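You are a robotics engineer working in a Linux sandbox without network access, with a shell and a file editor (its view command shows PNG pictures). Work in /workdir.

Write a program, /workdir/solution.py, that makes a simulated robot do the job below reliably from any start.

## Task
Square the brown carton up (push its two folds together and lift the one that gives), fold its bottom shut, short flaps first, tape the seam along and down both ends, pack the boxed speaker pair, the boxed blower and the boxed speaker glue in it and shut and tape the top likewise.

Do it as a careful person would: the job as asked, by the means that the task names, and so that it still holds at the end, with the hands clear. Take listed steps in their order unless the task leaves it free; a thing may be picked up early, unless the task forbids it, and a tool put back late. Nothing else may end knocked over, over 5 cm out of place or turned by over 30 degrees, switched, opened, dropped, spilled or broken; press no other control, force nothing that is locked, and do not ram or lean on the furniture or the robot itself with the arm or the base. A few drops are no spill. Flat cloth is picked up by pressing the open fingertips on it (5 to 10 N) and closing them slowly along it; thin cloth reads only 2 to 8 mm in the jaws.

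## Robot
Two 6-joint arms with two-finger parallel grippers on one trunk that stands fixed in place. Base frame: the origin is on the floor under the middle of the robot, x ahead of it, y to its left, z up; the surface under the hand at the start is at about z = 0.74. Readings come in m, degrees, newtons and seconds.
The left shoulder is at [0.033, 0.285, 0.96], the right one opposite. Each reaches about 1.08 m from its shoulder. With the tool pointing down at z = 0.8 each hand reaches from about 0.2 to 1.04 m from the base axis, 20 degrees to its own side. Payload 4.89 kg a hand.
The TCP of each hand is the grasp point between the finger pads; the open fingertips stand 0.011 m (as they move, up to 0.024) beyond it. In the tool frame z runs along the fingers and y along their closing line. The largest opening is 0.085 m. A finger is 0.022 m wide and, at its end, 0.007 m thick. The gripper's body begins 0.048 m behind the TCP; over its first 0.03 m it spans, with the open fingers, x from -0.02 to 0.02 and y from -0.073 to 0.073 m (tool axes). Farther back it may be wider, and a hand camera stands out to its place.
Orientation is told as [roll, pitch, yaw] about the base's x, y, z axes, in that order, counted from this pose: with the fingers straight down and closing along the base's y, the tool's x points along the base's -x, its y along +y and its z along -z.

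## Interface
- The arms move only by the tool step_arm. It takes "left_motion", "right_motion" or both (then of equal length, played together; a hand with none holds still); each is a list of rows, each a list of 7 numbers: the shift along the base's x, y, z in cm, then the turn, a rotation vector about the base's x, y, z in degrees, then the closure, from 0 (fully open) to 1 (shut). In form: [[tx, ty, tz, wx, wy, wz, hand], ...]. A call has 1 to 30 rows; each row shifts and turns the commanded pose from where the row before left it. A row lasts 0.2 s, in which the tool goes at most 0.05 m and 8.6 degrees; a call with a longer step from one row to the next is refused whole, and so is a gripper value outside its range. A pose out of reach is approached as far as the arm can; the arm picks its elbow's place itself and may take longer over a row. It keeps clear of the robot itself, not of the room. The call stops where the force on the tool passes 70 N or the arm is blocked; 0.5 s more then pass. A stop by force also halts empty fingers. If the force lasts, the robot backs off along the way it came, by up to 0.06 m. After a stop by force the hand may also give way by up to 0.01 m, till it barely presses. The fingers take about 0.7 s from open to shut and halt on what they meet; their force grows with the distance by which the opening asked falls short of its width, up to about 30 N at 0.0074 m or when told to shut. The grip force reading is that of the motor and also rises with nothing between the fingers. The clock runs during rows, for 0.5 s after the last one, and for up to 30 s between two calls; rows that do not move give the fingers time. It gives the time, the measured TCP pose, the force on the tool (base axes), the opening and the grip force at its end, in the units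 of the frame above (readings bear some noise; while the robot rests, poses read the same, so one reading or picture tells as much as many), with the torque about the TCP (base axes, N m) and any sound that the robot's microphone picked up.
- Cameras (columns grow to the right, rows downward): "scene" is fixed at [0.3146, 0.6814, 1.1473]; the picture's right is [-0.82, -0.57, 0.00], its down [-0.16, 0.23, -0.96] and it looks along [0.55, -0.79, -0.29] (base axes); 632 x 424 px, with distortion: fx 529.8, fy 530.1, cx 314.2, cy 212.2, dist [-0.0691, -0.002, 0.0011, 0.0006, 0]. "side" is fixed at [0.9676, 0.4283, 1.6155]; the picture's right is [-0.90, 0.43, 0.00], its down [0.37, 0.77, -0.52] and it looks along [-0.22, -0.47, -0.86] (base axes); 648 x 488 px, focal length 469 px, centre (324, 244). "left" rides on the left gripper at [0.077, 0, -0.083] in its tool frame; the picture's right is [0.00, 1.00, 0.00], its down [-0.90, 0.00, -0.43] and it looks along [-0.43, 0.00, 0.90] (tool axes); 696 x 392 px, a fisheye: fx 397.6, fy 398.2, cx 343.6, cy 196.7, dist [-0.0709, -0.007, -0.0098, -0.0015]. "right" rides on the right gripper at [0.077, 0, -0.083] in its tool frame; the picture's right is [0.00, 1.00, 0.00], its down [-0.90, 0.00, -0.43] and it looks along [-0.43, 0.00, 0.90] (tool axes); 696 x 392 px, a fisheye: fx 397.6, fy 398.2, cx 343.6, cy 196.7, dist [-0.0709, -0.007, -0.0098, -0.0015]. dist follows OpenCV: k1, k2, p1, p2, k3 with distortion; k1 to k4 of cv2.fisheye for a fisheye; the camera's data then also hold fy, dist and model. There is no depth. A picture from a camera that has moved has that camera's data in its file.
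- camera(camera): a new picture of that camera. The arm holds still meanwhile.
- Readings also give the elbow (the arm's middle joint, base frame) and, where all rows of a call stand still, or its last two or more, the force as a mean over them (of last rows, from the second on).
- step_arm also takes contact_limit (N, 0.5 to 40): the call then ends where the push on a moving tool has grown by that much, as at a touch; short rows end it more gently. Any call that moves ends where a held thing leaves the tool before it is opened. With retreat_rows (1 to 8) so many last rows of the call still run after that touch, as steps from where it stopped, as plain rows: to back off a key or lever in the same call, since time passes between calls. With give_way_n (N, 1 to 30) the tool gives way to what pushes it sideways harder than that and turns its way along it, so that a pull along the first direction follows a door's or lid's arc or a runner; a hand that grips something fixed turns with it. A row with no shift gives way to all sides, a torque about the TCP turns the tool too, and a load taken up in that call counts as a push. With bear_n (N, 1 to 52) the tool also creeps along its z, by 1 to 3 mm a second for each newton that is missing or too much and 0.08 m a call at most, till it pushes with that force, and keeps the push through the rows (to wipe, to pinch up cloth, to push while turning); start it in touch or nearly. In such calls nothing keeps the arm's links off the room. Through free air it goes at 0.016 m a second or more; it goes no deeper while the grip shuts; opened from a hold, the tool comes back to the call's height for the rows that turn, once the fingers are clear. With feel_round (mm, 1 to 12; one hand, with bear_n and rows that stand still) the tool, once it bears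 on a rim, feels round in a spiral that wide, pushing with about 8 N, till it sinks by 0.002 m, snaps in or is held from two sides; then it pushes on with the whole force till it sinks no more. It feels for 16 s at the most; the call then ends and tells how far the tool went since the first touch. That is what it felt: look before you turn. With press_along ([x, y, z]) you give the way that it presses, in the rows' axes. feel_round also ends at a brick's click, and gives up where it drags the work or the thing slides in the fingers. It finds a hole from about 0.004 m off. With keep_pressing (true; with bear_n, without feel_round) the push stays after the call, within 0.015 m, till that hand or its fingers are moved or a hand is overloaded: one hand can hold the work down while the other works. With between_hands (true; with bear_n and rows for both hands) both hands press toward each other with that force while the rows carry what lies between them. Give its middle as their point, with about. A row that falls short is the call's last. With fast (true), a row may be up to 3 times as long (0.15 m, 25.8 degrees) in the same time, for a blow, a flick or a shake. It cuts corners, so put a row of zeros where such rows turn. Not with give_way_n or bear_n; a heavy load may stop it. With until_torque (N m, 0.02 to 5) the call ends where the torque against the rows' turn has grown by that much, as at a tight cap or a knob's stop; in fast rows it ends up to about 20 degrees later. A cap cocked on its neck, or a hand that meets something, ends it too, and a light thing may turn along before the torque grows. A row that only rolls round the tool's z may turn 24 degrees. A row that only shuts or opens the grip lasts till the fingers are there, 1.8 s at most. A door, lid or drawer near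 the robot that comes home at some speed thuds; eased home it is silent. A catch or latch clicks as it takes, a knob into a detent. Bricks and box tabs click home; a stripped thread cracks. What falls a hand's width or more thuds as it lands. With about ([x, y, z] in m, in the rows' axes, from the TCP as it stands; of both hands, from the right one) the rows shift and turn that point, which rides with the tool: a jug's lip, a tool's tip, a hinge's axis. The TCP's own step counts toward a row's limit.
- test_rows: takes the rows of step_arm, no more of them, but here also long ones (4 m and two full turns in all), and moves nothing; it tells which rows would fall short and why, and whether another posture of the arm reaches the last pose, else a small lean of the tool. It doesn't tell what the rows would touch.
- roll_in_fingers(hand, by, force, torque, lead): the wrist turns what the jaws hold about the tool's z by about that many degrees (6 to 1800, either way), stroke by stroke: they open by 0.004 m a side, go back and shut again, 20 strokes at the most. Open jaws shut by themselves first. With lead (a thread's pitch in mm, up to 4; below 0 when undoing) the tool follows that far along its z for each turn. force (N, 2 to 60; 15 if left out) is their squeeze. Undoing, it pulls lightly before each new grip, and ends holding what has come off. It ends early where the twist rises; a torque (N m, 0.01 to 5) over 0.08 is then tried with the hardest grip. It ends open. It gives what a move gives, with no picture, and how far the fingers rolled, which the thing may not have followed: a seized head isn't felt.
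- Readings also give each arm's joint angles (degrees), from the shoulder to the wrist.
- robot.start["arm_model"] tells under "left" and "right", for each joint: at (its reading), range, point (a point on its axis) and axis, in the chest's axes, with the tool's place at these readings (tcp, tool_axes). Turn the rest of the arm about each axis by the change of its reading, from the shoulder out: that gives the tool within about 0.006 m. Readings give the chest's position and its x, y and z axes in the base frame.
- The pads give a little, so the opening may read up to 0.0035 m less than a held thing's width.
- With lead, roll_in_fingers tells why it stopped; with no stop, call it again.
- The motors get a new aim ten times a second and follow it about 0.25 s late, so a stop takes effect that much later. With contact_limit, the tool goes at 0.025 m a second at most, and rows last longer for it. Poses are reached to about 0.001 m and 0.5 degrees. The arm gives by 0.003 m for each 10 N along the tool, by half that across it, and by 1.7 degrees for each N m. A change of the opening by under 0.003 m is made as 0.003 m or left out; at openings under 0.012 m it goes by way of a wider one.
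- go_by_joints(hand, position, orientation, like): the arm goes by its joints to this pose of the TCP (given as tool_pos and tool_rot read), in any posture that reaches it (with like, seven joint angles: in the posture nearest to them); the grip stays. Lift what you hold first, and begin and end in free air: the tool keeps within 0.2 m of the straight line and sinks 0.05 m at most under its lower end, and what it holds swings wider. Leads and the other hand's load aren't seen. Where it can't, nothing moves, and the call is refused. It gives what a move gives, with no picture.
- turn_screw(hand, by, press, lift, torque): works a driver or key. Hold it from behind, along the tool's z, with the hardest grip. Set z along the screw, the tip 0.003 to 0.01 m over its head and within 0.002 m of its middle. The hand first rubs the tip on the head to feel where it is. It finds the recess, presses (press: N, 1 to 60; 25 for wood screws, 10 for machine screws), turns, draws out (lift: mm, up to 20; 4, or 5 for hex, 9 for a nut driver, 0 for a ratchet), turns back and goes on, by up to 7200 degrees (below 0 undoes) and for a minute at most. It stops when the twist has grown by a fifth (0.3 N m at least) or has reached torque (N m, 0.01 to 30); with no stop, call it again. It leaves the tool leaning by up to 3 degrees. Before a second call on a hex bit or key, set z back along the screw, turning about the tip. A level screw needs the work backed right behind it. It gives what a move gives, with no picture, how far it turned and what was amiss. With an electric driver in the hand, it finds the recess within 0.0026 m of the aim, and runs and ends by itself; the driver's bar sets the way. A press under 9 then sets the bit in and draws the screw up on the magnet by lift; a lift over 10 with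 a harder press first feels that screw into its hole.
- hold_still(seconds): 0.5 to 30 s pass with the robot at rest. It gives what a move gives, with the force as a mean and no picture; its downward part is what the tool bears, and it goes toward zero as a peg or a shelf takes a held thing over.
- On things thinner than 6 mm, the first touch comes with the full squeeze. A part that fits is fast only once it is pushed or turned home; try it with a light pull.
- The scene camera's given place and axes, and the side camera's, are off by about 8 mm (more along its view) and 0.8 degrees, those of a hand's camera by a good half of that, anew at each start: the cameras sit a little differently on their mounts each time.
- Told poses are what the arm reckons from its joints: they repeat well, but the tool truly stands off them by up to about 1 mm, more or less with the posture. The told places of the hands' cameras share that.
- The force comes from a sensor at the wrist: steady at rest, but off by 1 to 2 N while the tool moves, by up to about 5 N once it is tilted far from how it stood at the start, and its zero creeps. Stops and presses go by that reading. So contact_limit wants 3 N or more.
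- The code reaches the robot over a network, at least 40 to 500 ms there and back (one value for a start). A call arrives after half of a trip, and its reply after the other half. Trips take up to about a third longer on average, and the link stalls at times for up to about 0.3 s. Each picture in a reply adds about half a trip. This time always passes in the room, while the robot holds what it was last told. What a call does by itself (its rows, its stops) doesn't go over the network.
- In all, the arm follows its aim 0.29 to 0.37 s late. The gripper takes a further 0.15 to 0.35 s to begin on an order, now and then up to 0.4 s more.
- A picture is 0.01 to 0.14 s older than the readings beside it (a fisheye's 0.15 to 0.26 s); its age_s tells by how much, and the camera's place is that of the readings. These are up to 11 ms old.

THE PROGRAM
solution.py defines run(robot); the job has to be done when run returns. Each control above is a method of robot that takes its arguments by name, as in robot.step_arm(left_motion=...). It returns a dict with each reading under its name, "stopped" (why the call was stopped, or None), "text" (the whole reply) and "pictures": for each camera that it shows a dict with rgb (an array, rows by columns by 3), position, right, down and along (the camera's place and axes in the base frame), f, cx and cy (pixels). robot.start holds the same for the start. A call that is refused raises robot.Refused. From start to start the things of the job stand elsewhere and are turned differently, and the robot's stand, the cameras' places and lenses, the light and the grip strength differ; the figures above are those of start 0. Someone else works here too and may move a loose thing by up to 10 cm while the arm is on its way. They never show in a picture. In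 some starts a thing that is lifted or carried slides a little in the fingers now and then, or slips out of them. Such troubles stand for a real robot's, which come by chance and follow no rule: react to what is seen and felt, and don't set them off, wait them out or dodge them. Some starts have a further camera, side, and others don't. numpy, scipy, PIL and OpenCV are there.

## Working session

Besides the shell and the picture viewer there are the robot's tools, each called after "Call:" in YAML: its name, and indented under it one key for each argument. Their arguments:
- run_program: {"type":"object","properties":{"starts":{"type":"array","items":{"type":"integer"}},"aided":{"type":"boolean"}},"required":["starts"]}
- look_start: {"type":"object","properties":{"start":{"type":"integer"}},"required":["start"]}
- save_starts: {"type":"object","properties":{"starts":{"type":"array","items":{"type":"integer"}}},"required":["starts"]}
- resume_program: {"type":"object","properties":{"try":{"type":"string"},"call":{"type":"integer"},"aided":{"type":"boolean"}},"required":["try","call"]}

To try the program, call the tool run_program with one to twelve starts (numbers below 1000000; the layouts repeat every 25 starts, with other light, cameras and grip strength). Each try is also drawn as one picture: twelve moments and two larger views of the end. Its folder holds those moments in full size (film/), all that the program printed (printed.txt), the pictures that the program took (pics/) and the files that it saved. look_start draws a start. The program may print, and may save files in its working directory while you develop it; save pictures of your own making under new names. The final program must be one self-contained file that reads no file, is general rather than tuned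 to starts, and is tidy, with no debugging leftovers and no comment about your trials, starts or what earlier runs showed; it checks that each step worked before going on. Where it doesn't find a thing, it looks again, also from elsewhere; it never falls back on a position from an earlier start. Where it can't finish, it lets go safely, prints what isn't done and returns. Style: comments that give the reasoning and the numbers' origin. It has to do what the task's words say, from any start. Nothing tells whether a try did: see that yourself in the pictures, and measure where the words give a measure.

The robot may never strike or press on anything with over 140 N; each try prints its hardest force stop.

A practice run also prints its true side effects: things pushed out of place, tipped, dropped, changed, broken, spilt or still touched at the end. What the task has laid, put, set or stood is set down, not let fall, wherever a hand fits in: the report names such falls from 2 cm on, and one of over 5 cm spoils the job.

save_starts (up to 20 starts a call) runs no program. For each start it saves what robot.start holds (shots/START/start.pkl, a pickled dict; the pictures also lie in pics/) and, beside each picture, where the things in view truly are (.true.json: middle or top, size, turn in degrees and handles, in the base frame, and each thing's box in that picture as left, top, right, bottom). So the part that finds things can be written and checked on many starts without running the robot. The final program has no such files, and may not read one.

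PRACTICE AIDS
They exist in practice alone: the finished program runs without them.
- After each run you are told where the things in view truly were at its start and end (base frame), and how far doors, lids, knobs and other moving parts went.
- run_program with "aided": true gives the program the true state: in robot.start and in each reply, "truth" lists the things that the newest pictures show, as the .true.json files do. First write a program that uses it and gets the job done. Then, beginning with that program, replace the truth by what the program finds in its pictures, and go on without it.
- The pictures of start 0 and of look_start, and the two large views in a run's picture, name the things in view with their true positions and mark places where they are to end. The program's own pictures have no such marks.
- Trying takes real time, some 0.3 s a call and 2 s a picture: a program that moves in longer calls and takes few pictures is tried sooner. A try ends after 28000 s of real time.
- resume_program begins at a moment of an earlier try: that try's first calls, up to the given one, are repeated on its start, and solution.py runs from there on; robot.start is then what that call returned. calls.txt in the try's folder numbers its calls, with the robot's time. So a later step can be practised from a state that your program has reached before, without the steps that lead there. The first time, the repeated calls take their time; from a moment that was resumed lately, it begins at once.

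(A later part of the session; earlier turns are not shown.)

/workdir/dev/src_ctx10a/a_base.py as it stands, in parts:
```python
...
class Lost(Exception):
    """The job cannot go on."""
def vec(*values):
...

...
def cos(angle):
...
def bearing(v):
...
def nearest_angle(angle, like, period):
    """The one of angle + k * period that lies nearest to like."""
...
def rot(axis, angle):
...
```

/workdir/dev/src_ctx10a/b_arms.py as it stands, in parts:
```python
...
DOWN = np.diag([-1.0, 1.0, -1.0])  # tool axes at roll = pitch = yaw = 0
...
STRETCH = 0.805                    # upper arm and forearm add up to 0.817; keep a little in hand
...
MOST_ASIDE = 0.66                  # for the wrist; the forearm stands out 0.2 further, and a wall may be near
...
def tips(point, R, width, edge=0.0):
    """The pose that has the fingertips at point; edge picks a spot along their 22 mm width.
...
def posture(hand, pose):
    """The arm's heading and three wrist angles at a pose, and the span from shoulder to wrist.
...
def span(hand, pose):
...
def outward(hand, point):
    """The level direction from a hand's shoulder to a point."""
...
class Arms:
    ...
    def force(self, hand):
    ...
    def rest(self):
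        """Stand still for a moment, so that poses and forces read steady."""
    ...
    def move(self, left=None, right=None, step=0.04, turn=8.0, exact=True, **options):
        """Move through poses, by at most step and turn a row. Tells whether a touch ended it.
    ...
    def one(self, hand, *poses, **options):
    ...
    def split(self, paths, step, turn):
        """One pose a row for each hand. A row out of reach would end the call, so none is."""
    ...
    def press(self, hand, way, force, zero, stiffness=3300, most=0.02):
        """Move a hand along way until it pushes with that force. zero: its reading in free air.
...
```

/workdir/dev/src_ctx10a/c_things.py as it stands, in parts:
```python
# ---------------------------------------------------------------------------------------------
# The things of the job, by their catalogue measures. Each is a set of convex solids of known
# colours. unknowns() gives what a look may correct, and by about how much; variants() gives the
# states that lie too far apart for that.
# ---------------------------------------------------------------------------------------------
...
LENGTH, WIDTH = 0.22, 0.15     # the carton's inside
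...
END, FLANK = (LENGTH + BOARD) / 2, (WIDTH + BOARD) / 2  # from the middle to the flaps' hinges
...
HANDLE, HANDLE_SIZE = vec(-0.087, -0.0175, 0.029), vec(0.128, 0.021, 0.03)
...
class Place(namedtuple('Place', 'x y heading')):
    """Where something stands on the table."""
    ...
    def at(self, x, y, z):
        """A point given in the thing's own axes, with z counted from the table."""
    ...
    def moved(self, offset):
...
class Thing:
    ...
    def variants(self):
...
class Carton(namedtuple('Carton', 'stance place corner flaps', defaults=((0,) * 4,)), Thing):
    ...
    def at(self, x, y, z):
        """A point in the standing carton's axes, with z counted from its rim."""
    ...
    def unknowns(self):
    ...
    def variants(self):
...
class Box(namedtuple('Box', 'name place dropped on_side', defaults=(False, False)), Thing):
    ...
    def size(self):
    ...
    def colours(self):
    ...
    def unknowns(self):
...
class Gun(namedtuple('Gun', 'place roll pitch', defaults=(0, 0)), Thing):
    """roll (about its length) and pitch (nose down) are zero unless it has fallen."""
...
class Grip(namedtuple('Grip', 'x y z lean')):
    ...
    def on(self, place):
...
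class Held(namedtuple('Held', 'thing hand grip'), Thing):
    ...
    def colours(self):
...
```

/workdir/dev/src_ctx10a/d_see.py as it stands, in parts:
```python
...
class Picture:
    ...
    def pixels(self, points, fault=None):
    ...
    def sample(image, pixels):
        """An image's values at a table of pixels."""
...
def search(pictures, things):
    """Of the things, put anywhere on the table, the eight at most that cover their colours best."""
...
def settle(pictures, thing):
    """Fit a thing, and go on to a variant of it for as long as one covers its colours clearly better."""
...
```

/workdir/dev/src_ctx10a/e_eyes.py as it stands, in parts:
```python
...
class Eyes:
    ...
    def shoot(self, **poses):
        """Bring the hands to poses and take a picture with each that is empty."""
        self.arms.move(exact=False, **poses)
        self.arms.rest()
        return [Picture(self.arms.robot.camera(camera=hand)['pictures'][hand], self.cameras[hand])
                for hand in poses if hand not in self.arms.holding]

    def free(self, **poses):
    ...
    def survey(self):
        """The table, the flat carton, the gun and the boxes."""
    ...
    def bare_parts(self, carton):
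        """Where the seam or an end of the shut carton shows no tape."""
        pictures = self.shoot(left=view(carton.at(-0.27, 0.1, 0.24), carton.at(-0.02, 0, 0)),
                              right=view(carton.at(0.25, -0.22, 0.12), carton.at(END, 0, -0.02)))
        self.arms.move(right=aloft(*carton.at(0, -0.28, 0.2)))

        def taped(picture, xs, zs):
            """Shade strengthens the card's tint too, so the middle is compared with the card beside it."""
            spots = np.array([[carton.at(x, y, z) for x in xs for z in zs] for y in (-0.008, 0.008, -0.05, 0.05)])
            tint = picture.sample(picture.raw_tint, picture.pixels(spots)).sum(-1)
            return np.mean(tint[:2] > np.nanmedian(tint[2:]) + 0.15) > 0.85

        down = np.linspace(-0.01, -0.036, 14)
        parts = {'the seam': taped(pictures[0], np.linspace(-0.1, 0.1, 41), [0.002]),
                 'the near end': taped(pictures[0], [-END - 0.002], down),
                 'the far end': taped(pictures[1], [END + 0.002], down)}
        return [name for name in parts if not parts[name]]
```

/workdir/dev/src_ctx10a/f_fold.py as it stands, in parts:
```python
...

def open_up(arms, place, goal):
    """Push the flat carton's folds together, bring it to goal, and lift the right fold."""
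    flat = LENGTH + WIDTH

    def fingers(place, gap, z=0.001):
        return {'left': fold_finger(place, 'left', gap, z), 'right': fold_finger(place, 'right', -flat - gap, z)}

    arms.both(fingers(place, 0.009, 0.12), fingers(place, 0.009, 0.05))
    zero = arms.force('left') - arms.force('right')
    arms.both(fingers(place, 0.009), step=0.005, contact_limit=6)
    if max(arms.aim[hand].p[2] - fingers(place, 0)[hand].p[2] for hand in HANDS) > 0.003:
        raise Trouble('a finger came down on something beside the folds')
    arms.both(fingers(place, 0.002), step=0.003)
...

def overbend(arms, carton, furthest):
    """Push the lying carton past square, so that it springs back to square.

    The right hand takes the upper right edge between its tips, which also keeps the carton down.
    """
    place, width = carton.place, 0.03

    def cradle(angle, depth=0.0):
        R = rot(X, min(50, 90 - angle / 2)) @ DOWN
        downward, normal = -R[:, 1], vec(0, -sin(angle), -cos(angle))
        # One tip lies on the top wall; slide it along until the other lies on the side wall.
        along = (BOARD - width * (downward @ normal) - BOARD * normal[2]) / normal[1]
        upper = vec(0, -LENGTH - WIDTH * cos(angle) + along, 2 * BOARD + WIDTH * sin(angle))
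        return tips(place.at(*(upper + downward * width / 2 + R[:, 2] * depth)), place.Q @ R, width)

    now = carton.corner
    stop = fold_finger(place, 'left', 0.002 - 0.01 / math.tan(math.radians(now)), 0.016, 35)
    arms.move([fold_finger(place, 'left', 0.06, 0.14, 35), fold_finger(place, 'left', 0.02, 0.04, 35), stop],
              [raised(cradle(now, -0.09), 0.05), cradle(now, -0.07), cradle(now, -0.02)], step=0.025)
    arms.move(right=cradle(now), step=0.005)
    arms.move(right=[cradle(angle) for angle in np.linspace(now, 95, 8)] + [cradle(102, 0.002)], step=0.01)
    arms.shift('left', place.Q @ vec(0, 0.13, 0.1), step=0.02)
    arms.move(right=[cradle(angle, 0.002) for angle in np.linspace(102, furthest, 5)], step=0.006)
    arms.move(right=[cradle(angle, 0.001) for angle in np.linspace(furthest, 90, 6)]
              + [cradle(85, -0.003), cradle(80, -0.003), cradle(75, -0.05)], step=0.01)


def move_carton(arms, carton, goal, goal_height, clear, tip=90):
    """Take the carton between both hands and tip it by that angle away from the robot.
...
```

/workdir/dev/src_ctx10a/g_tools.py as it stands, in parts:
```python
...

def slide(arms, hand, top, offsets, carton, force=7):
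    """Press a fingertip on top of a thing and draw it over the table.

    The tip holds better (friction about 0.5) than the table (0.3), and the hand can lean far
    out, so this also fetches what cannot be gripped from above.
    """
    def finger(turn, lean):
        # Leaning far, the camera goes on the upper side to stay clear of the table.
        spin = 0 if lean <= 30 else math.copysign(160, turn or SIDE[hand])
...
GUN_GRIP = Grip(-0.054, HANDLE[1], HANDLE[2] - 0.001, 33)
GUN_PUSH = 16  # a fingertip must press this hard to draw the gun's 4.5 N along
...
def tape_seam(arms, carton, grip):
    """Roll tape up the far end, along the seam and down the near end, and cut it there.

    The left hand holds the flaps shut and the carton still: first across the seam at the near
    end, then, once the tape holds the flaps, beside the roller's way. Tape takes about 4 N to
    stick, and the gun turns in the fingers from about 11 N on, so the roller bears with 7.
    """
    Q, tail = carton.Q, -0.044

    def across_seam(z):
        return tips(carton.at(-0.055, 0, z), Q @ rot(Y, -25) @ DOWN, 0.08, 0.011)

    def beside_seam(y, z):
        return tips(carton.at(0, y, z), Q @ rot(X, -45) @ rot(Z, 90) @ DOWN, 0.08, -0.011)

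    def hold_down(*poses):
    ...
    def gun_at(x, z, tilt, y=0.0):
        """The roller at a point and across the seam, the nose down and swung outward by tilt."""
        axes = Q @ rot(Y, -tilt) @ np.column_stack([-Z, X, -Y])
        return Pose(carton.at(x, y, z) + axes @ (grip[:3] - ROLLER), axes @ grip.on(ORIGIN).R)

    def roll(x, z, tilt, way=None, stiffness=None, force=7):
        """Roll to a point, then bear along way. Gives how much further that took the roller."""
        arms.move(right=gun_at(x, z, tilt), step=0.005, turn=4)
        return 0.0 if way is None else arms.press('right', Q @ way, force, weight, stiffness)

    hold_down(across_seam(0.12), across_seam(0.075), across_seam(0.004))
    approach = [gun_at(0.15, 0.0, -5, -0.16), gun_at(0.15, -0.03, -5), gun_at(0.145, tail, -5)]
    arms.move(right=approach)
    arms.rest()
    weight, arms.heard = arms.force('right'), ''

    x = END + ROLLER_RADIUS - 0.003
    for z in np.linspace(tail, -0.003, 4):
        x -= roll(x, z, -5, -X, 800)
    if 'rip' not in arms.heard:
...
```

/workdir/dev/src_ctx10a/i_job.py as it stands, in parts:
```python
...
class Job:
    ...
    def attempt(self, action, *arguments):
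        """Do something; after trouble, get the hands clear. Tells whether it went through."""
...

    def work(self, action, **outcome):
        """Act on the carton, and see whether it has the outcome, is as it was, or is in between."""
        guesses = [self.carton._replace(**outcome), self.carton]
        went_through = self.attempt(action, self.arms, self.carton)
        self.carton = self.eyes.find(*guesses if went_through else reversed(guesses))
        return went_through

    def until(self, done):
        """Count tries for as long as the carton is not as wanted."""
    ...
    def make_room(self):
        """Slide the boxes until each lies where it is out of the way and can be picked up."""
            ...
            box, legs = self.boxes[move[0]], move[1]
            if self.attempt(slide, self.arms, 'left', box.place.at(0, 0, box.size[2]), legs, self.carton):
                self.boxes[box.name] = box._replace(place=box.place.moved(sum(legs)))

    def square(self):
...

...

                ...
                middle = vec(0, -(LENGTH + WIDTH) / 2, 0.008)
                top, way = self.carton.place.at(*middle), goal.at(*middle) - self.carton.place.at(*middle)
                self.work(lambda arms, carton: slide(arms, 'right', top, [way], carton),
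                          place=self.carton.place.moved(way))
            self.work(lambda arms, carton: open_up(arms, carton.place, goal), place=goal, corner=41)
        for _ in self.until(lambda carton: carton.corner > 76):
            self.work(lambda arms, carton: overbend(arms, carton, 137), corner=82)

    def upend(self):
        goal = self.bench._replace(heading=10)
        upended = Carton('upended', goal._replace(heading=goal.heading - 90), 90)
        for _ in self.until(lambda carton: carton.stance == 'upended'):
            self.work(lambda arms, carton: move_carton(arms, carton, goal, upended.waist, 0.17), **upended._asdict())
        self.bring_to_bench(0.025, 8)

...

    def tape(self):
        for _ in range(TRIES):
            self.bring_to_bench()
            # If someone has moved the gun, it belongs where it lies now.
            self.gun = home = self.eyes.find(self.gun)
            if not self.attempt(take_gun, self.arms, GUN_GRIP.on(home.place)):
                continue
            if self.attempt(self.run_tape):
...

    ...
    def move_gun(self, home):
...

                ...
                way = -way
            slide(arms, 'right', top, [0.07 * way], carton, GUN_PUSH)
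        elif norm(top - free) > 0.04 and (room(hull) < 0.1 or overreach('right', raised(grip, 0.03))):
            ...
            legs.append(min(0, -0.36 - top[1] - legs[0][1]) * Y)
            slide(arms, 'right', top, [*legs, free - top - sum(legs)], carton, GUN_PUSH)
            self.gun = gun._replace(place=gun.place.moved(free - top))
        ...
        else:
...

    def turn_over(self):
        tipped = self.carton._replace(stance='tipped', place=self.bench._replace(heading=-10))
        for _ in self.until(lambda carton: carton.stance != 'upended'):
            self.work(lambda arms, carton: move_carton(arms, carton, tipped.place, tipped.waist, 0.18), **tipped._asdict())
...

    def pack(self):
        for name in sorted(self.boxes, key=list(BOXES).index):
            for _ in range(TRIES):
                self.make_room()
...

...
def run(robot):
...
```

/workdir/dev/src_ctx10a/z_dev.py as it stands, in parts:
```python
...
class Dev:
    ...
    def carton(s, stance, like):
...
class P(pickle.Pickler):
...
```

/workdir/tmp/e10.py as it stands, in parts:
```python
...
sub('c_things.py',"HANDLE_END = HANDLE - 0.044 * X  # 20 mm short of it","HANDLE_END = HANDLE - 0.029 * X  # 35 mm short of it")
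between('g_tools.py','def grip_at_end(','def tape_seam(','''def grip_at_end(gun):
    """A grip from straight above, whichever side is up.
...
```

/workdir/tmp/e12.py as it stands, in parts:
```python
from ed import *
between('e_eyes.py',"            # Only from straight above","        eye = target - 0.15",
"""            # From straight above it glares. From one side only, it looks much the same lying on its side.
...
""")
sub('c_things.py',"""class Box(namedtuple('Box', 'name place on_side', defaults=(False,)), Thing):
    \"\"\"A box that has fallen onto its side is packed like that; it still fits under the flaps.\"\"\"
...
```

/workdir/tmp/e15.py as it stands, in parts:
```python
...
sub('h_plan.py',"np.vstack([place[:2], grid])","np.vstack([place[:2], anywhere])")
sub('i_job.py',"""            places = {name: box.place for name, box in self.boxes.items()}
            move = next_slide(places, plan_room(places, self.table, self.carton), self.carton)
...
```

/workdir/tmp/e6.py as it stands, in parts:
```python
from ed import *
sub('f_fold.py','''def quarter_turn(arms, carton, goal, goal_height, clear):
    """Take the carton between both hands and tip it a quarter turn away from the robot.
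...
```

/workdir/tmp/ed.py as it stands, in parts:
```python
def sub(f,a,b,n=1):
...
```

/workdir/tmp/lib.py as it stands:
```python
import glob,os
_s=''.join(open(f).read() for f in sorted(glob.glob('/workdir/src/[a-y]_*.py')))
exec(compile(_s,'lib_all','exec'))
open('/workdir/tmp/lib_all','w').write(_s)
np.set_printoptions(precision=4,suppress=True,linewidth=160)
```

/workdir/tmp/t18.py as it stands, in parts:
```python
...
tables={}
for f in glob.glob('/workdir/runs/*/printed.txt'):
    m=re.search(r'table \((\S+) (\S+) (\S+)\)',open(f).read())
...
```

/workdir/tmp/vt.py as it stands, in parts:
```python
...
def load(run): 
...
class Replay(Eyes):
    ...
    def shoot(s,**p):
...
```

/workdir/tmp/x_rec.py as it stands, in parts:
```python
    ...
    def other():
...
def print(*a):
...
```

View /workdir/tmp/s.png

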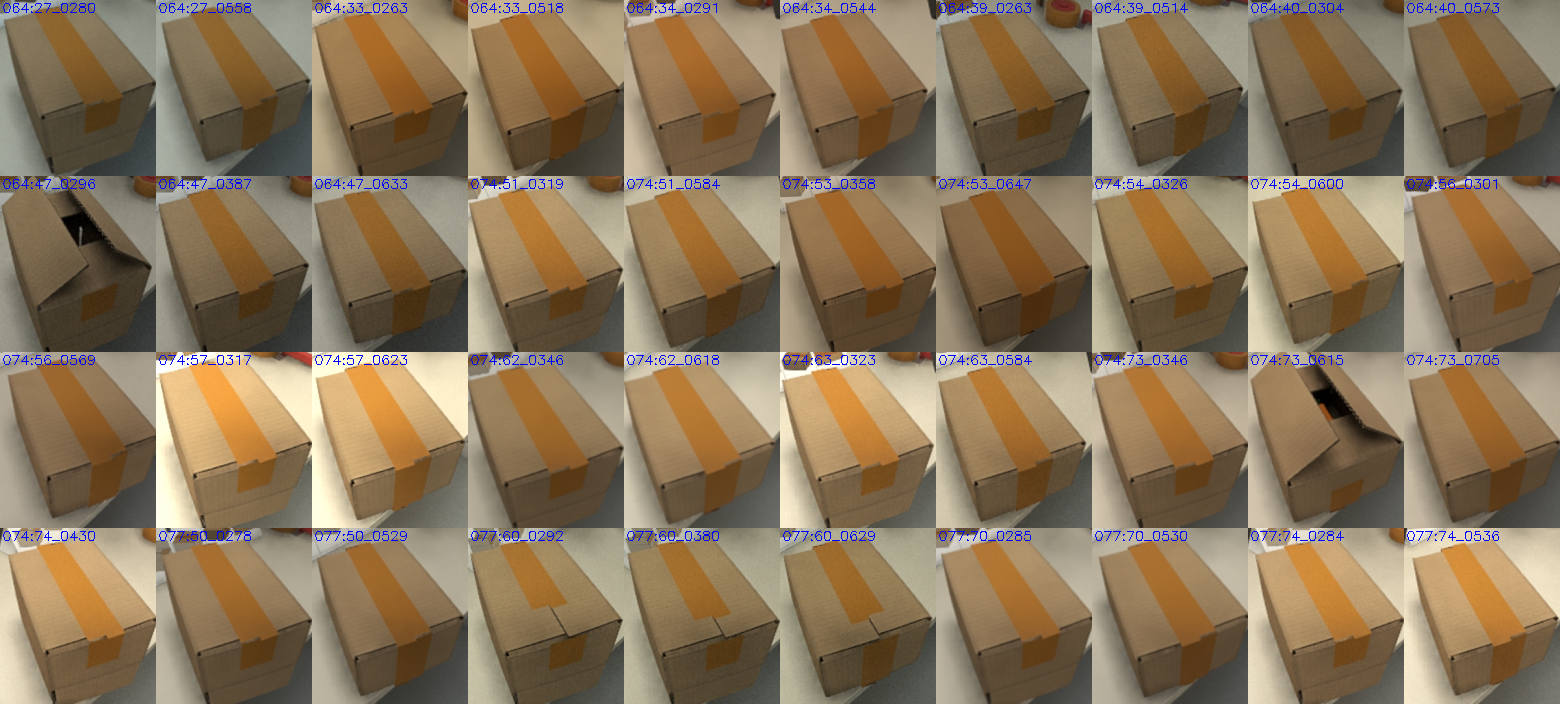

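```bash
cd /workdir/tmp; cat > t21.py <<'EOF'
import glob,re,sys
for pat in sys.argv[1:]:
  for f in sorted(glob.glob('/workdir/runs/%s/trace.txt'%pat)):
    L=[l.split() for l in open(f)]; out=[]
    for a,b in zip(L,L[1:]):
        if int(b[0])==int(a[0])+2 and 'tape_seam' in a[1] and 'tape_seam' in b[1]: out.append(a[4])
    if out: print(f.split('/')[-2],*out)
EOF
python t21.py '064*' '074*' '077*'
```

```text
064_start27 F[1,1,-5] F[0,3,-4] F[2,1,-4] F[2,4,-5]
064_start33 F[2,-1,-5] F[2,-1,-5] F[2,-1,-5] F[2,-1,-4]
064_start34 F[2,-1,-5] F[1,-1,-6] F[1,-1,-5] F[0,-1,-6]
064_start39 F[-2,-1,-1] F[-3,-2,1] F[-2,-1,-1] F[-2,-1,1]
064_start40 F[-1,1,-6] F[0,2,-6] F[0,0,-7] F[0,1,-7]
064_start47 F[-3,-1,-6] F[-3,1,-8] F[-4,0,-7] F[-4,1,-8] F[-4,0,-6] F[-4,1,-8]
074_start51 F[3,-1,-5] F[3,0,-3] F[3,1,-4] F[2,1,-2]
074_start53 F[0,1,-7] F[3,-2,-5] F[0,0,-6] F[2,-2,-4]
074_start54 F[-1,1,-6] F[1,-2,-7] F[-1,1,-6] F[1,-2,-7]
074_start56 F[-1,-1,-5] F[-1,-2,-5] F[-1,-1,-5] F[-1,-2,-5]
074_start57 F[-1,-2,-4] F[0,-2,-5] F[0,-2,-4] F[0,-3,-4]
074_start62 F[-2,2,-4] F[-1,1,-4] F[-1,1,-4] F[-2,0,-5]
074_start63 F[-1,-1,0] F[0,-2,2] F[0,0,-2] F[1,-2,3]
074_start73 F[2,1,-5] F[2,0,-5] F[2,1,-5] F[1,1,-5]
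074_start74 F[2,5,-2] F[1,8,-1]
077_start50 F[-1,0,-4] F[-3,2,-4] F[-1,1,-5] F[-3,2,-4]
077_start60 F[-2,0,-1] F[-1,-2,4] F[-2,-1,-1] F[0,-1,4] F[-2,-1,0] F[0,-2,5]
077_start70 F[0,-3,-4] F[1,-2,-3] F[1,-3,-2] F[2,-2,-2]
077_start74 F[2,6,-2] F[2,8,-1] F[2,5,-2] F[2,7,-1]
```

```bash
cd /workdir/tmp; cat > t22.py <<'EOF'
from vt import *
import sys
from multiprocessing import Pool
def job(run):
    recs=load(run); E=Replay(recs); E.survey(); out=[]
    for k,(f,r) in enumerate(recs):
        if r['tag']!='bare_parts': continue
        E.k=k; P=E.shoot(); st='upended' if r['truth']['brown carton']['centre'][2]>0.83 else 'upright'
        c=E.T.carton(st,-22)
        j=max(i for i in range(k) if recs[i][1]['tag']=='close_up' and len(recs[i][1]['pics'])==2); E.k=j
        c=settle(E.shoot(),c).thing
        def row(picture,xs,zs):
            spots=np.array([[c.at(x,y,z) for x in xs for z in zs] for y in (-0.008,0.008,-0.05,0.05)])
            tint=picture.sample(picture.raw_tint,picture.pixels(spots)).sum(-1)
            d=tint[:2]-np.nanmedian(tint[2:])
            return ''.join('?' if np.isnan(a+b) else '.' if min(a,b)>0.15 else 'o' if max(a,b)>0.15 else 'X' for a,b in d.T)
        down=np.arange(-0.006,-0.062,-0.004)
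        out.append('%s %s %s %s %s'%(run[:3]+run[-2:],f.split('rec_')[1][:4],row(P[0],[-END-0.002],down)[::-1],row(P[0],np.linspace(-0.11,0.11,45),[0.002]),row(P[1],[END+0.002],down)))
    return out
if __name__=='__main__':
    runs=[os.path.basename(d) for p in sys.argv[1:] for d in sorted(glob.glob('/workdir/runs/'+p)) if glob.glob(d+'/rec*bare*')]
    with Pool(2) as p:
        for l in p.map(job,runs): print('\n'.join(l))
EOF
python t22.py '064*' '074*' '077*'
```

```text
06427 0280 .............. ............................................. ..............
06427 0558 .............. ............................................. ..............
06433 0263 .............. ............................................. ..............
06433 0518 .............. ............................................. ..............
06434 0291 .............. ............................................o ..............
06434 0544 .............. ............................................o ..............
06439 0263 .............. ............................................. ..............
06439 0514 .............. ............................................. ..............
06440 0304 o............. ............................................. ..............
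06440 0573 .............. ............................................. ..............
06447 0296 .............. XXXXXXXXXXXXXXXXXooooooooXXXXXXXXXXXXXXXXXXXX XXXXXXXXXXXXXX
06447 0387 .............. ............................................. ..............
06447 0633 .............. ............................................. ..............
07451 0319 .............. ............................................. ..............
07451 0584 .............. ............................................. ..............
07453 0358 .............. ............................................. .............o
07453 0647 .............. ............................................o ..............
07454 0326 .............. ............................................. ..............
07454 0600 .............. ............................................o ..............
07456 0301 .............. ............................................o ..............
07456 0569 .............. ............................................. ..............
07457 0317 .............. ............................................. ..............
07457 0623 .............. ............................................. ..............
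07462 0346 .............. ............................................o ..............
07462 0618 .............. ............................................o ..............
07463 0323 .............. ............................................o ..............
07463 0584 .............. ............................................o ..............
07473 0346 o............. ............................................. ..............
07473 0615 .....XXXXXXXXX XXXXXXXXXXXXXXXooooooooXXXXXoXXXXXXXXXXXXXXXX XXXXXXXXXX....
07473 0705 .............. o............................................ ..............
07474 0430 .............. ............................................. ..............
07750 0278 .............. ............................................. ..............
07750 0529 .............. o............................................ ..............
07760 0292 o............. XXXXXXXXXXoo................................. ..............
07760 0380 o............. XXXXXXXo..................................... ..............
07760 0629 .............. XXXXXXXo..................................... ..............
07770 0285 .............. ............................................. ..............
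07770 0530 .............. ............................................. ..............
07774 0284 .............. ............................................. ..............
07774 0536 .............. ............................................. ..............
```

```bash
cd /workdir/tmp; cat > e16.py <<'EOF'
from ed import *
sub('e_eyes.py',"+ 0.15) > 0.85","+ 0.15) > 0.95")
sub('e_eyes.py',"np.linspace(-0.01, -0.036, 14)","np.linspace(-0.01, -0.04, 14)")
sub('e_eyes.py',"np.linspace(-0.1, 0.1, 41)","np.linspace(-0.104, 0.104, 41)")
sub('g_tools.py',"arms.press('right', Q @ way, force, weight, stiffness)","arms.press('right', Q @ way, force, zeros[tilt], stiffness)")
sub('g_tools.py',"""    hold_down(across_seam(0.12), across_seam(0.075), across_seam(0.004))
""","""    def take_zero(tilt):
        arms.rest()
        zeros[tilt] = arms.force('right')

    # The sensor's zero changes by up to 5 N with the tilt, so it is taken in free air at each.
    for tilt in (70, 62, 45, 20):
        arms.move(right=gun_at(0.05, 0.09, tilt, -0.25))
        take_zero(tilt)
    hold_down(across_seam(0.12), across_seam(0.075), across_seam(0.004))
""")
sub('g_tools.py',"""    arms.rest()
    weight, arms.heard = arms.force('right'), ''

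""","""    take_zero(-5)

    arms.heard = ''
""")
sub('g_tools.py',"""    arms.rest()
    weight, arms.heard = arms.force('right'), ''  # the sensor's zero has changed with the tilt
""","""    take_zero(70)  # now with the tape's pull
    arms.heard = ''
""")
sub('g_tools.py',"Q, tail = carton.Q, -0.044","Q, tail, zeros = carton.Q, -0.044, {}")
EOF
python e16.py; cat > t23.py <<'EOF'
from lib import *
g=Gun(Place(1.237,-0.397,48.5))
for x in (-0.145,-0.135,-0.12,-0.1,-0.054):
    top=g.at(vec(x,HANDLE[1],0.044)); res=[]
    for turn in range(-135,136,5):
        for lean in range(15,86,5):
            spin=0 if lean<=30 else math.copysign(160,turn or -1)
            R=rot(Z,bearing(outward('right',top))+turn)@rot(Y,-lean)@DOWN@rot(Z,spin)
            p=tips(top,R,0.0,0.011*cos(spin)); res.append((span('right',p),turn,lean,posture('right',p)[0].round()))
    print(x,top,min(res,key=lambda r:r[0]))
    # pinch: closing line across the handle, within a misalignment
    for mis in (0,15,30):
      res=[]
      for lean in range(15,86,5):
        R=rot(Z,48.5-mis)@rot(Y,-lean)@DOWN@rot(Z,180 if lean>35 else 0); p=tips(g.at(vec(x,HANDLE[1],0.03)),R,0.021); res.append((round(span('right',p),3),lean,posture('right',p)[0].round()))
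      print('    pinch',mis,min(res,key=lambda r:r[0]))
EOF
python t23.py; ls ../runs/077_start21 | grep close_up | head -40 | tr '\n' ' '; python recs.py s.png 2 1 '077_start21/rec_0207*' '077_start21/rec_0204*'  '077_start21/rec_0008*'
```

```text
-0.145 [ 1.154  -0.5172  0.784 ] (0.8203197771894881, 5, 60, array([-15., -59.,  77., 152.]))
    pinch 0 (0.888, 55, array([-23., -24.,  39., 120.]))
    pinch 15 (0.857, 55, array([-22., -39.,  48., 141.]))
    pinch 30 (0.834, 55, array([-19., -49.,  60., 156.]))
-0.135 [ 1.1607 -0.5097  0.784 ] (0.8263046057968875, 5, 60, array([-14., -59.,  77., 152.]))
    pinch 0 (0.893, 55, array([-23., -25.,  39., 121.]))
    pinch 15 (0.862, 55, array([-21., -40.,  48., 141.]))
    pinch 30 (0.84, 55, array([-19., -49.,  60., 157.]))
-0.12 [ 1.1706 -0.4985  0.784 ] (0.8353901347331862, 5, 60, array([-14., -59.,  77., 153.]))
    pinch 0 (0.9, 60, array([-22., -29.,  35., 125.]))
    pinch 15 (0.87, 55, array([-20., -40.,  49., 142.]))
    pinch 30 (0.848, 55, array([-18., -49.,  61., 157.]))
-0.1 [ 1.1838 -0.4835  0.784 ] (0.8477013847949487, 5, 60, array([-13., -59.,  77., 153.]))
    pinch 0 (0.911, 55, array([-21., -27.,  40., 124.]))
    pinch 15 (0.881, 55, array([-19., -41.,  49., 143.]))
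    pinch 30 (0.859, 60, array([-17., -55.,  60., 160.]))
-0.054 [ 1.2143 -0.449   0.784 ] (0.8768162789858281, 5, 65, array([-11., -64.,  77., 154.]))
    pinch 0 (0.936, 55, array([-18., -29.,  41., 127.]))
    pinch 15 (0.907, 55, array([-17., -43.,  51., 146.]))
    pinch 30 (0.886, 60, array([-14., -55.,  62., 162.]))
rec_0033_close_up.pkl rec_0036_close_up.pkl rec_0039_close_up.pkl rec_0042_close_up.pkl rec_0052_close_up.pkl rec_0055_close_up.pkl rec_0058_close_up.pkl rec_0068_close_up.pkl rec_0071_close_up.pkl rec_0074_close_up.pkl rec_0084_close_up.pkl rec_0087_close_up.pkl rec_0090_close_up.pkl rec_0094_close_up.pkl rec_0105_close_up.pkl rec_0129_close_up.pkl rec_0139_close_up.pkl rec_0154_close_up.pkl rec_0163_close_up.pkl rec_0171_close_up.pkl rec_0180_close_up.pkl rec_0204_close_up.pkl rec_0207_close_up.pkl rec_0213_close_up.pkl rec_0219_close_up.pkl rec_0225_close_up.pkl 
```

View /workdir/tmp/s.png

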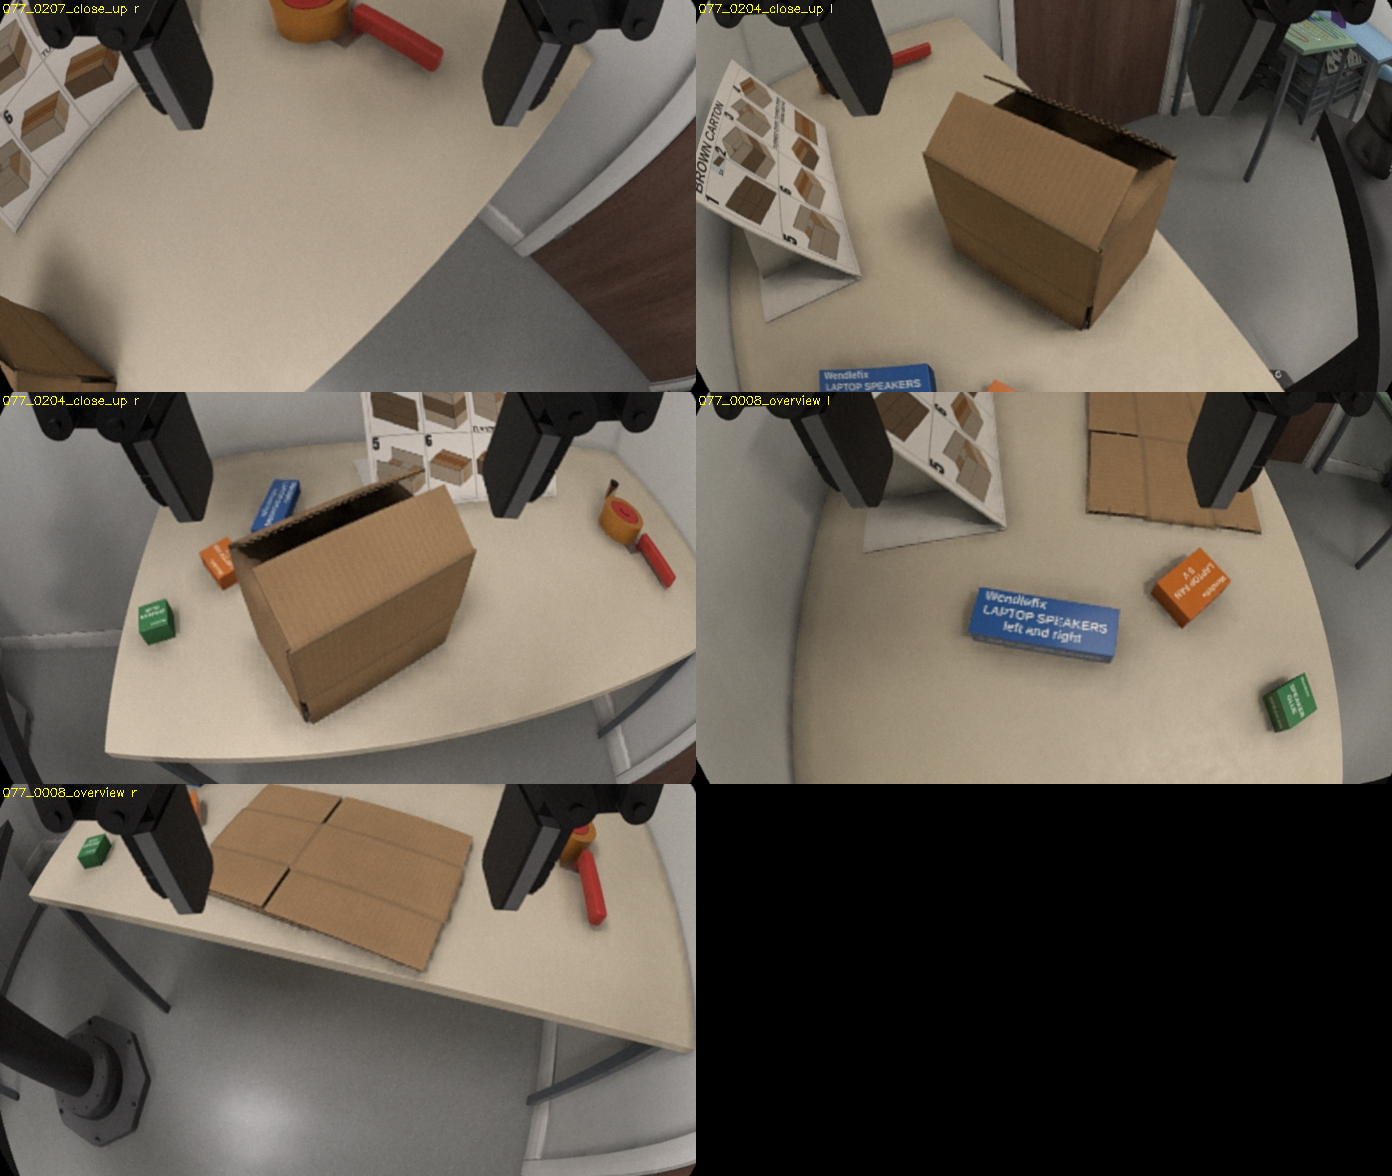

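```bash
cd /workdir/tmp; cat > t24.py <<'EOF'
from lib import *
import re
G={}
for f in glob.glob('/workdir/runs/*/printed.txt'):
    m=re.search(r'table \((\S+) (\S+) (\S+)\).* G \((\S+) (\S+) (\S+)\)',open(f).read())
    if m: G[int(f.split('start')[1].split('/')[0])%25]=tuple(map(float,m.groups()))
for s in sorted(G):
    p=Place(*G[s][3:]); g=GUN_GRIP.on(p)
    print(s,G[s][3:],'margin %.3f'%(STRETCH-span('right',g)),'aside %.3f'%(MOST_ASIDE-abs(g.p[1]-0.242*g.R[1,2])),posture('right',g)[0].round())
EOF
python t24.py; grep -h "^\[.*\] gun " ../runs/0[4-7]*/printed.txt | grep "r-\?0 p-\?0" | wc -l; grep -l "GUESS" ../runs/0[5-7]*/printed.txt | wc -l; grep "GUESS" ../runs/0[5-7]*/printed.txt | cut -c9-170 | head -40
```

```text
0 (0.965, -0.545, 0.718) margin 0.168 aside 0.095 [-22. -31.  78. -19.]
1 (0.946, -0.528, 28.7) margin 0.148 aside 0.027 [-26. -20.  63. -50.]
2 (0.887, -0.635, -10.3) margin 0.231 aside 0.041 [-29. -32.  80. -16.]
3 (0.81, -0.645, 10.2) margin 0.277 aside -0.035 [-38. -23.  66. -43.]
4 (0.983, -0.57, -6.7) margin 0.150 aside 0.094 [-21. -32.  82. -12.]
5 (0.919, -0.601, 9.2) margin 0.190 aside 0.012 [-29. -27.  70. -34.]
6 (0.905, -0.489, 17.3) margin 0.219 aside 0.099 [-23. -26.  69. -35.]
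7 (0.983, -0.482, 5.3) margin 0.156 aside 0.143 [-18. -31.  78. -20.]
8 (0.835, -0.547, 11.0) margin 0.286 aside 0.060 [-29. -26.  69. -35.]
9 (0.918, -0.549, -1.8) margin 0.216 aside 0.099 [-23. -31.  79. -18.]
10 (0.865, -0.677, 12.1) margin 0.209 aside -0.073 [-38. -23.  65. -45.]
11 (0.881, -0.514, 3.0) margin 0.256 aside 0.119 [-23. -30.  76. -22.]
12 (0.868, -0.59, 28.0) margin 0.206 aside -0.033 [-34. -17.  61. -57.]
13 (0.909, -0.528, 12.7) margin 0.214 aside 0.074 [-25. -27.  71. -33.]
14 (0.842, -0.444, 20.2) margin 0.286 aside 0.135 [-22. -26.  68. -37.]
15 (0.869, -0.577, 12.6) margin 0.241 aside 0.025 [-30. -25.  68. -38.]
16 (0.846, -0.556, 10.9) margin 0.272 aside 0.052 [-29. -26.  69. -35.]
17 (0.846, -0.534, 32.9) margin 0.235 aside 0.010 [-31. -16.  61. -60.]
18 (0.933, -0.599, -2.4) margin 0.190 aside 0.051 [-26. -31.  77. -20.]
19 (0.966, -0.587, -1.8) margin 0.160 aside 0.061 [-24. -31.  78. -19.]
20 (0.825, -0.667, 21.4) margin 0.230 aside -0.091 [-40. -17.  61. -57.]
21 (1.236, -0.395, 49.0) margin -0.166 aside 0.113 [-14. -16.  61. -59.]
22 (0.859, -0.545, 10.4) margin 0.263 aside 0.064 [-28. -27.  70. -33.]
23 (0.85, -0.531, 27.2) margin 0.245 aside 0.029 [-30. -19.  63. -53.]
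24 (0.817, -0.587, 13.1) margin 0.288 aside 0.014 [-34. -24.  67. -42.]
29
28
051_start1/printed.txt:[146] find carton (upended (0.776 -0.064 -81.0) 90.8 (-0.092 0.573 0.896 1.064)) calls 8 GUESS (0.788 -0.030 0.096)
051_start1/printed.txt:[372] find blower (blower (0.770 0.100 55.1) 0.000) calls 6 GUESS (0.784 0.192 55.1)
051_start10/printed.txt:[95] find carton (lying (0.763 -0.074 0.774) 2.1 (0.588 -0.002 0.152 0.167)) calls 8 GUESS (0.840 -0.155 0.587)
051_start12/printed.txt:[128] find blower (blower (0.931 0.261 -34.4) 0.000) calls 6 GUESS (0.911 0.194 24.1)
051_start13/printed.txt:[77] find speaker glue (speaker glue (0.632 -0.029 -18.7) 0.000) calls 6 GUESS (0.701 0.013 -17.9)
051_start13/printed.txt:[105] find carton (lying (0.841 -0.066 -37.6) 2.0 (-0.272 -0.034 0.055 0.344)) calls 4 GUESS (0.802 -0.065 -33.3)
051_start4/printed.txt:[308] find carton (upright (0.744 -0.054 -21.3) 92.4 (1.351 -0.017 3.1 -0.055)) calls 4 GUESS (0.751 -0.058 -10.7)
051_start6/printed.txt:[360] find speaker glue (speaker glue (0.885 0.171 19.6) 0.000) calls 6 GUESS (0.802 0.180 14.2)
052_start33/printed.txt:[42] find speaker pair (speaker pair (0.923 0.376 -45.7)) calls 3 GUESS (0.930 0.370 -31.0)
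052_start34/printed.txt:[77] find carton (lying (0.818 -0.067 -33.2) 2.0 (0.144 -0.146 -0.133 0.149)) calls 4 GUESS (0.782 -0.069 -26.2)
052_start39/printed.txt:[360] find tape gun ((0.832 -0.513 4.3)) calls 6 GUESS (0.845 -0.448 20.4)
052_start40/printed.txt:[33] find blower (blower (0.715 0.029 91.7)) calls 11 GUESS (0 0 0)
052_start40/printed.txt:[104] find carton (lying (0.699 -0.071 18.6) 1.477 (0.436 -0.185 0.103 0.364)) calls 4 GUESS (0.678 -0.061 19.6)
052_start41/printed.txt:[60] find speaker pair (speaker pair (0.930 0.335 -49.4)) calls 6 GUESS (0.899 0.222 15.0)
052_start43/printed.txt:[95] find speaker glue (speaker glue (0.684 0.205 56.3)) calls 3 GUESS (0.691 0.188 33.6)
055_start34/printed.txt:[203] find tape gun ((1.003 -0.040 -122.3) -90.2 -20.8) calls 17 GUESS (0.918 -0.549 -1.8) FALLEN err (-4.9 -3.5 1.7) tilt 90
055_start34/printed.txt:[230] find tape gun ((1.026 -0.033 -114.8) -90.3 -21.0) calls 20 GUESS (0.735 -0.473 -122.3) FALLEN err (-3.5 -4.4 1.412) tilt 90
056_start34/printed.txt:[203] find tape gun ((0.961 0.000 -160.6) -0.000 -0.001) calls 17 GUESS (0.918 -0.549 -1.8)
056_start34/printed.txt:[220] find tape gun ((0.758 -0.483 -127.5) 0.000 0.000) calls 6 GUESS (0.772 -0.500 -160.6)
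058_start34/printed.txt:[207] find tape gun ((0.746 -0.742 153.6) 178.6 -4.3) calls 17 GUESS (0.918 -0.549 -1.8) FALLEN err (-7.3 5.0 1.164) tilt 176
058_start34/printed.txt:[301] find tape gun ((0.780 -0.348 89.5) 180.3 -4.2) calls 31 GUESS (0.920 -0.554 -4.9) FALLEN err (-1.048 7.2 2.0) tilt 176
064_start34/printed.txt:[78] find carton (lying (0.820 -0.068 -33.5) 2.0 (0.128 -0.163 -0.083 0.117)) calls 4 GUESS (0.782 -0.069 -26.2)
064_start40/printed.txt:[33] find blower (blower (0.716 0.029 91.9)) calls 11 GUESS (0 0 0)
064_start40/printed.txt:[414] find speaker glue (speaker glue (0.754 0.237 72.8)) calls 6 GUESS (0.792 0.188 73.5)
064_start47/printed.txt:[44] find speaker pair (speaker pair (0.695 0.062 -70.5)) calls 6 GUESS (0.720 0.230 -72.1)
070_start39/printed.txt:[384] find (speaker glue (0.640 0.167 -3.7) 2) n 6 GUESS (0.665 0.204 -10.4)
070_start39/printed.txt:[417] find (speaker pair (0.771 0.294 -34.3) 2) n 6 GUESS (0.930 0.290 -34.2)
070_start39/printed.txt:[451] find (blower (0.752 0.197 -57.7) 2) n 14 GUESS (0.869 0.183 46.8) OFF (2.6 14.5 -89.7)
070_start39/printed.txt:[493] find (speaker glue (0.632 0.130 -0.444) 1) n 6 GUESS (0.660 0.169 -4.7) WRONG UP (0.641 0.134 0.758)
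070_start39/printed.txt:[540] find (speaker pair (0.824 0.247 -38.9) 2) n 6 GUESS (0.771 0.294 -34.5)
071_start39/printed.txt:[338] find (speaker pair (0.760 0.265 -33.5) 2) n 12 GUESS (0.921 0.279 -33.4)
072_start39/printed.txt:[306] find (upright (0.692 -0.105 -15.5) 92.5 (2.0 0.772 5.1 0.950)) n 8 GUESS (0.699 -0.061 -22.8)
072_start39/printed.txt:[318] find (speaker pair (0.759 0.266 -33.4) 2) n 12 GUESS (0.921 0.279 -33.7)
072_start39/printed.txt:[324] find (blower (0.875 0.180 46.5) 2) n 6 GUESS (0.853 0.198 46.7)
072_start39/printed.txt:[330] find (speaker glue (0.664 0.202 80.1) 1) n 6 GUESS (0.666 0.203 -10.2) err (-1.7 -0.198)
073_start39/printed.txt:[306] find (upright (0.692 -0.105 -15.5) 92.4 (2.0 0.770 5.0 0.768)) n 8 GUESS (0.699 -0.061 -22.8)
073_start39/printed.txt:[327] find (speaker pair (0.759 0.266 -33.3) False) n 12 GUESS (0.921 0.279 -33.7)
073_start39/printed.txt:[333] find (blower (0.875 0.180 226.4) False) n 6 GUESS (0.853 0.198 46.7)
073_start39/printed.txt:[339] find (speaker glue (0.665 0.202 80.0) True) n 6 GUESS (0.666 0.203 -10.2) err (-1.340 -0.086)
074_start56/printed.txt:[57] find (speaker pair (0.973 0.313 -23.6) False) n 12 GUESS (0.958 0.260 -24.5)
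```

```bash
cd /workdir/tmp; cat > e17.py <<'EOF'
from ed import *
sub('i_job.py',"""            if not self.attempt(take_gun, self.arms, GUN_GRIP.on(home.place)):
""","""            grip = GUN_GRIP.on(home.place)
            if span('right', grip) > STRETCH:
                raise Lost('the tape gun lies out of reach')
            if not self.attempt(take_gun, self.arms, grip):
""")
sub('c_things.py',"""# The things of the job, by their catalogue measures. Each is a set of convex solids of known
# colours. unknowns() gives what a look may correct, and by about how much; variants() gives the
# states that lie too far apart for that.""","""# The things of the job, with the sizes measured on them. Each is a set of convex solids of known
# colours. unknowns() gives what a look may correct, and by about how much; variants() gives the
# states that lie too far apart for that.""")
EOF
python e17.py; cd ..; awk 'length>118 {print FILENAME": "FNR": "$0}' src/[a-y]_*.py; python -m pyflakes --version; python - <<'EOF'
import re,glob,ast
s=''.join(open(f).read() for f in sorted(glob.glob('/workdir/src/[a-y]_*.py')))
t=ast.parse(s); names=set()
for n in ast.walk(t):
    if isinstance(n,(ast.FunctionDef,ast.ClassDef)): names.add(n.name)
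    if isinstance(n,ast.Name) and isinstance(n.ctx,ast.Store): names.add(n.id)
    if isinstance(n,ast.arg): names.add(n.arg)
print([n for n in names if len(re.findall(r'\b'+n+r'\b',s))<2], len(s.splitlines()))
for f in ast.walk(t):
    if isinstance(f,ast.FunctionDef):
        st={n.id for n in ast.walk(f) if isinstance(n,ast.Name) and isinstance(n.ctx,ast.Store)}|{a.arg for a in f.args.args}
        ld={n.id for n in ast.walk(f) if isinstance(n,ast.Name) and isinstance(n.ctx,ast.Load)}
        if st-ld-{'_','self'}: print(f.name,st-ld-{'_','self'})
EOF
```

```text
src/c_things.py: 70:         return math.dist(self[:2], other[:2]) < distance and abs(nearest_angle(self.heading - other.heading, 0, 360)) < angle
src/d_see.py: 77:                 maps.append(np.clip(np.minimum(4 * (strength - 0.55), 10 * (0.15 + 0.15 * strength - off_hue)), -1, 1))
src/i_job.py: 210:             self.work(lambda arms, carton: move_carton(arms, carton, tipped.place, tipped.waist, 0.18), **tipped._asdict())
src/i_job.py: 213:             self.work(lambda arms, carton: move_carton(arms, carton, self.bench, upright.waist, 0.15), **upright._asdict())
[] 1880
screens {'eye'}
python3.13: No module named pyflakes
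```

```bash
cd /workdir/tmp; cat > e18.py <<'EOF'
from ed import *
sub('c_things.py',"        return math.dist(self[:2], other[:2]) < distance and abs(nearest_angle(self.heading - other.heading, 0, 360)) < angle\n",
"""        turn = nearest_angle(self.heading - other.heading, 0, 360)
        return math.dist(self[:2], other[:2]) < distance and abs(turn) < angle
""")
sub('d_see.py',"""                maps.append(np.clip(np.minimum(4 * (strength - 0.55), 10 * (0.15 + 0.15 * strength - off_hue)), -1, 1))
            self.likenesses[colours] = np.max(maps, axis=0).astype(np.float32)
""","""                # Shade and gloss leave over half of the strength, and shift the hue a little.
                maps.append(np.minimum(4 * (strength - 0.55), 10 * (0.15 + 0.15 * strength - off_hue)))
            self.likenesses[colours] = np.clip(np.max(maps, axis=0), -1, 1).astype(np.float32)
""")
sub('i_job.py',"def work(self, action, **outcome):","def work(self, action, *arguments, **outcome):")
sub('i_job.py',"self.attempt(action, self.arms, self.carton)","self.attempt(action, self.arms, self.carton, *arguments)")
sub('i_job.py',"""                self.work(lambda arms, carton: slide(arms, 'right', top, [way], carton),
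                          place=self.carton.place.moved(way))
            self.work(lambda arms, carton: open_up(arms, carton.place, goal), place=goal, corner=41)""",
"""                self.work(slide, 'right', top, [way], place=self.carton.place.moved(way))
            self.work(open_up, goal, place=goal, corner=41)""")
sub('i_job.py',"self.work(lambda arms, carton: overbend(arms, carton, 137), corner=82)","self.work(overbend, corner=82)")
sub('i_job.py',"self.work(lambda arms, carton: move_carton(arms, carton, goal, upended.waist, 0.17), **upended._asdict())","self.work(move_carton, goal, upended.waist, 0.17, **upended._asdict())")
sub('i_job.py',"self.work(lambda arms, carton: move_carton(arms, carton, tipped.place, tipped.waist, 0.18), **tipped._asdict())","self.work(move_carton, tipped.place, tipped.waist, 0.18, **tipped._asdict())")
sub('i_job.py',"self.work(lambda arms, carton: move_carton(arms, carton, self.bench, upright.waist, 0.15), **upright._asdict())","self.work(move_carton, self.bench, upright.waist, 0.15, **upright._asdict())")
sub('i_job.py',"self.attempt(slide, self.arms, 'left', box.place.at(0, 0, box.size[2]), legs, self.carton)","self.attempt(slide, self.arms, self.carton, 'left', box.place.at(0, 0, box.size[2]), legs)")
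sub('i_job.py',"slide(arms, 'right', top, [0.07 * way], carton, GUN_PUSH)","slide(arms, carton, 'right', top, [0.07 * way], GUN_PUSH)")
sub('i_job.py',"slide(arms, 'right', top, [*legs, free - top - sum(legs)], carton, GUN_PUSH)","slide(arms, carton, 'right', top, [*legs, free - top - sum(legs)], GUN_PUSH)")
sub('g_tools.py',"def slide(arms, hand, top, offsets, carton, force=7):","def slide(arms, carton, hand, top, offsets, force=7):")
sub('f_fold.py',"def open_up(arms, place, goal):","def open_up(arms, carton, goal):")
sub('f_fold.py',"    flat = LENGTH + WIDTH\n\n    def fingers(","    place, flat = carton.place, LENGTH + WIDTH\n\n    def fingers(")
sub('f_fold.py',"def overbend(arms, carton, furthest):","def overbend(arms, carton):")
sub('f_fold.py',"    place, width = carton.place, 0.03\n","    place, width = carton.place, 0.03\n    furthest = 137  # the creases spring back by about 50 degrees\n")
sub('i_job.py',"""            top, way""","""            top, way""")
sub('i_job.py',"""        for _ in self.until(lambda carton: carton.corner > 76):""","""        # What it then lacks of 90 degrees, the folded flaps take out.
        for _ in self.until(lambda carton: carton.corner > 76):""")
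sub('i_job.py',"""    def upend(self):
""","""    def upend(self):
        \"\"\"Stand the carton on its top flaps, so that its bottom can be worked on from above.\"\"\"
""")
sub('i_job.py',"""    def turn_over(self):
""","""    def turn_over(self):
        \"\"\"In two quarter turns, as the wrists cannot make a half one.\"\"\"
""")
sub('i_job.py',"""    def tape(self):
""","""    def tape(self):
        \"\"\"Tape the seam that is uppermost, again if need be, until no part of it is bare.\"\"\"
""")
sub('i_job.py',"""    def pack(self):
""","""    def pack(self):
        \"\"\"Stow each box and look for it inside. One that is not there is sought on the table again.\"\"\"
""")
EOF
python e18.py; cd ..; python src/build.py
```

```text
(no output)
```

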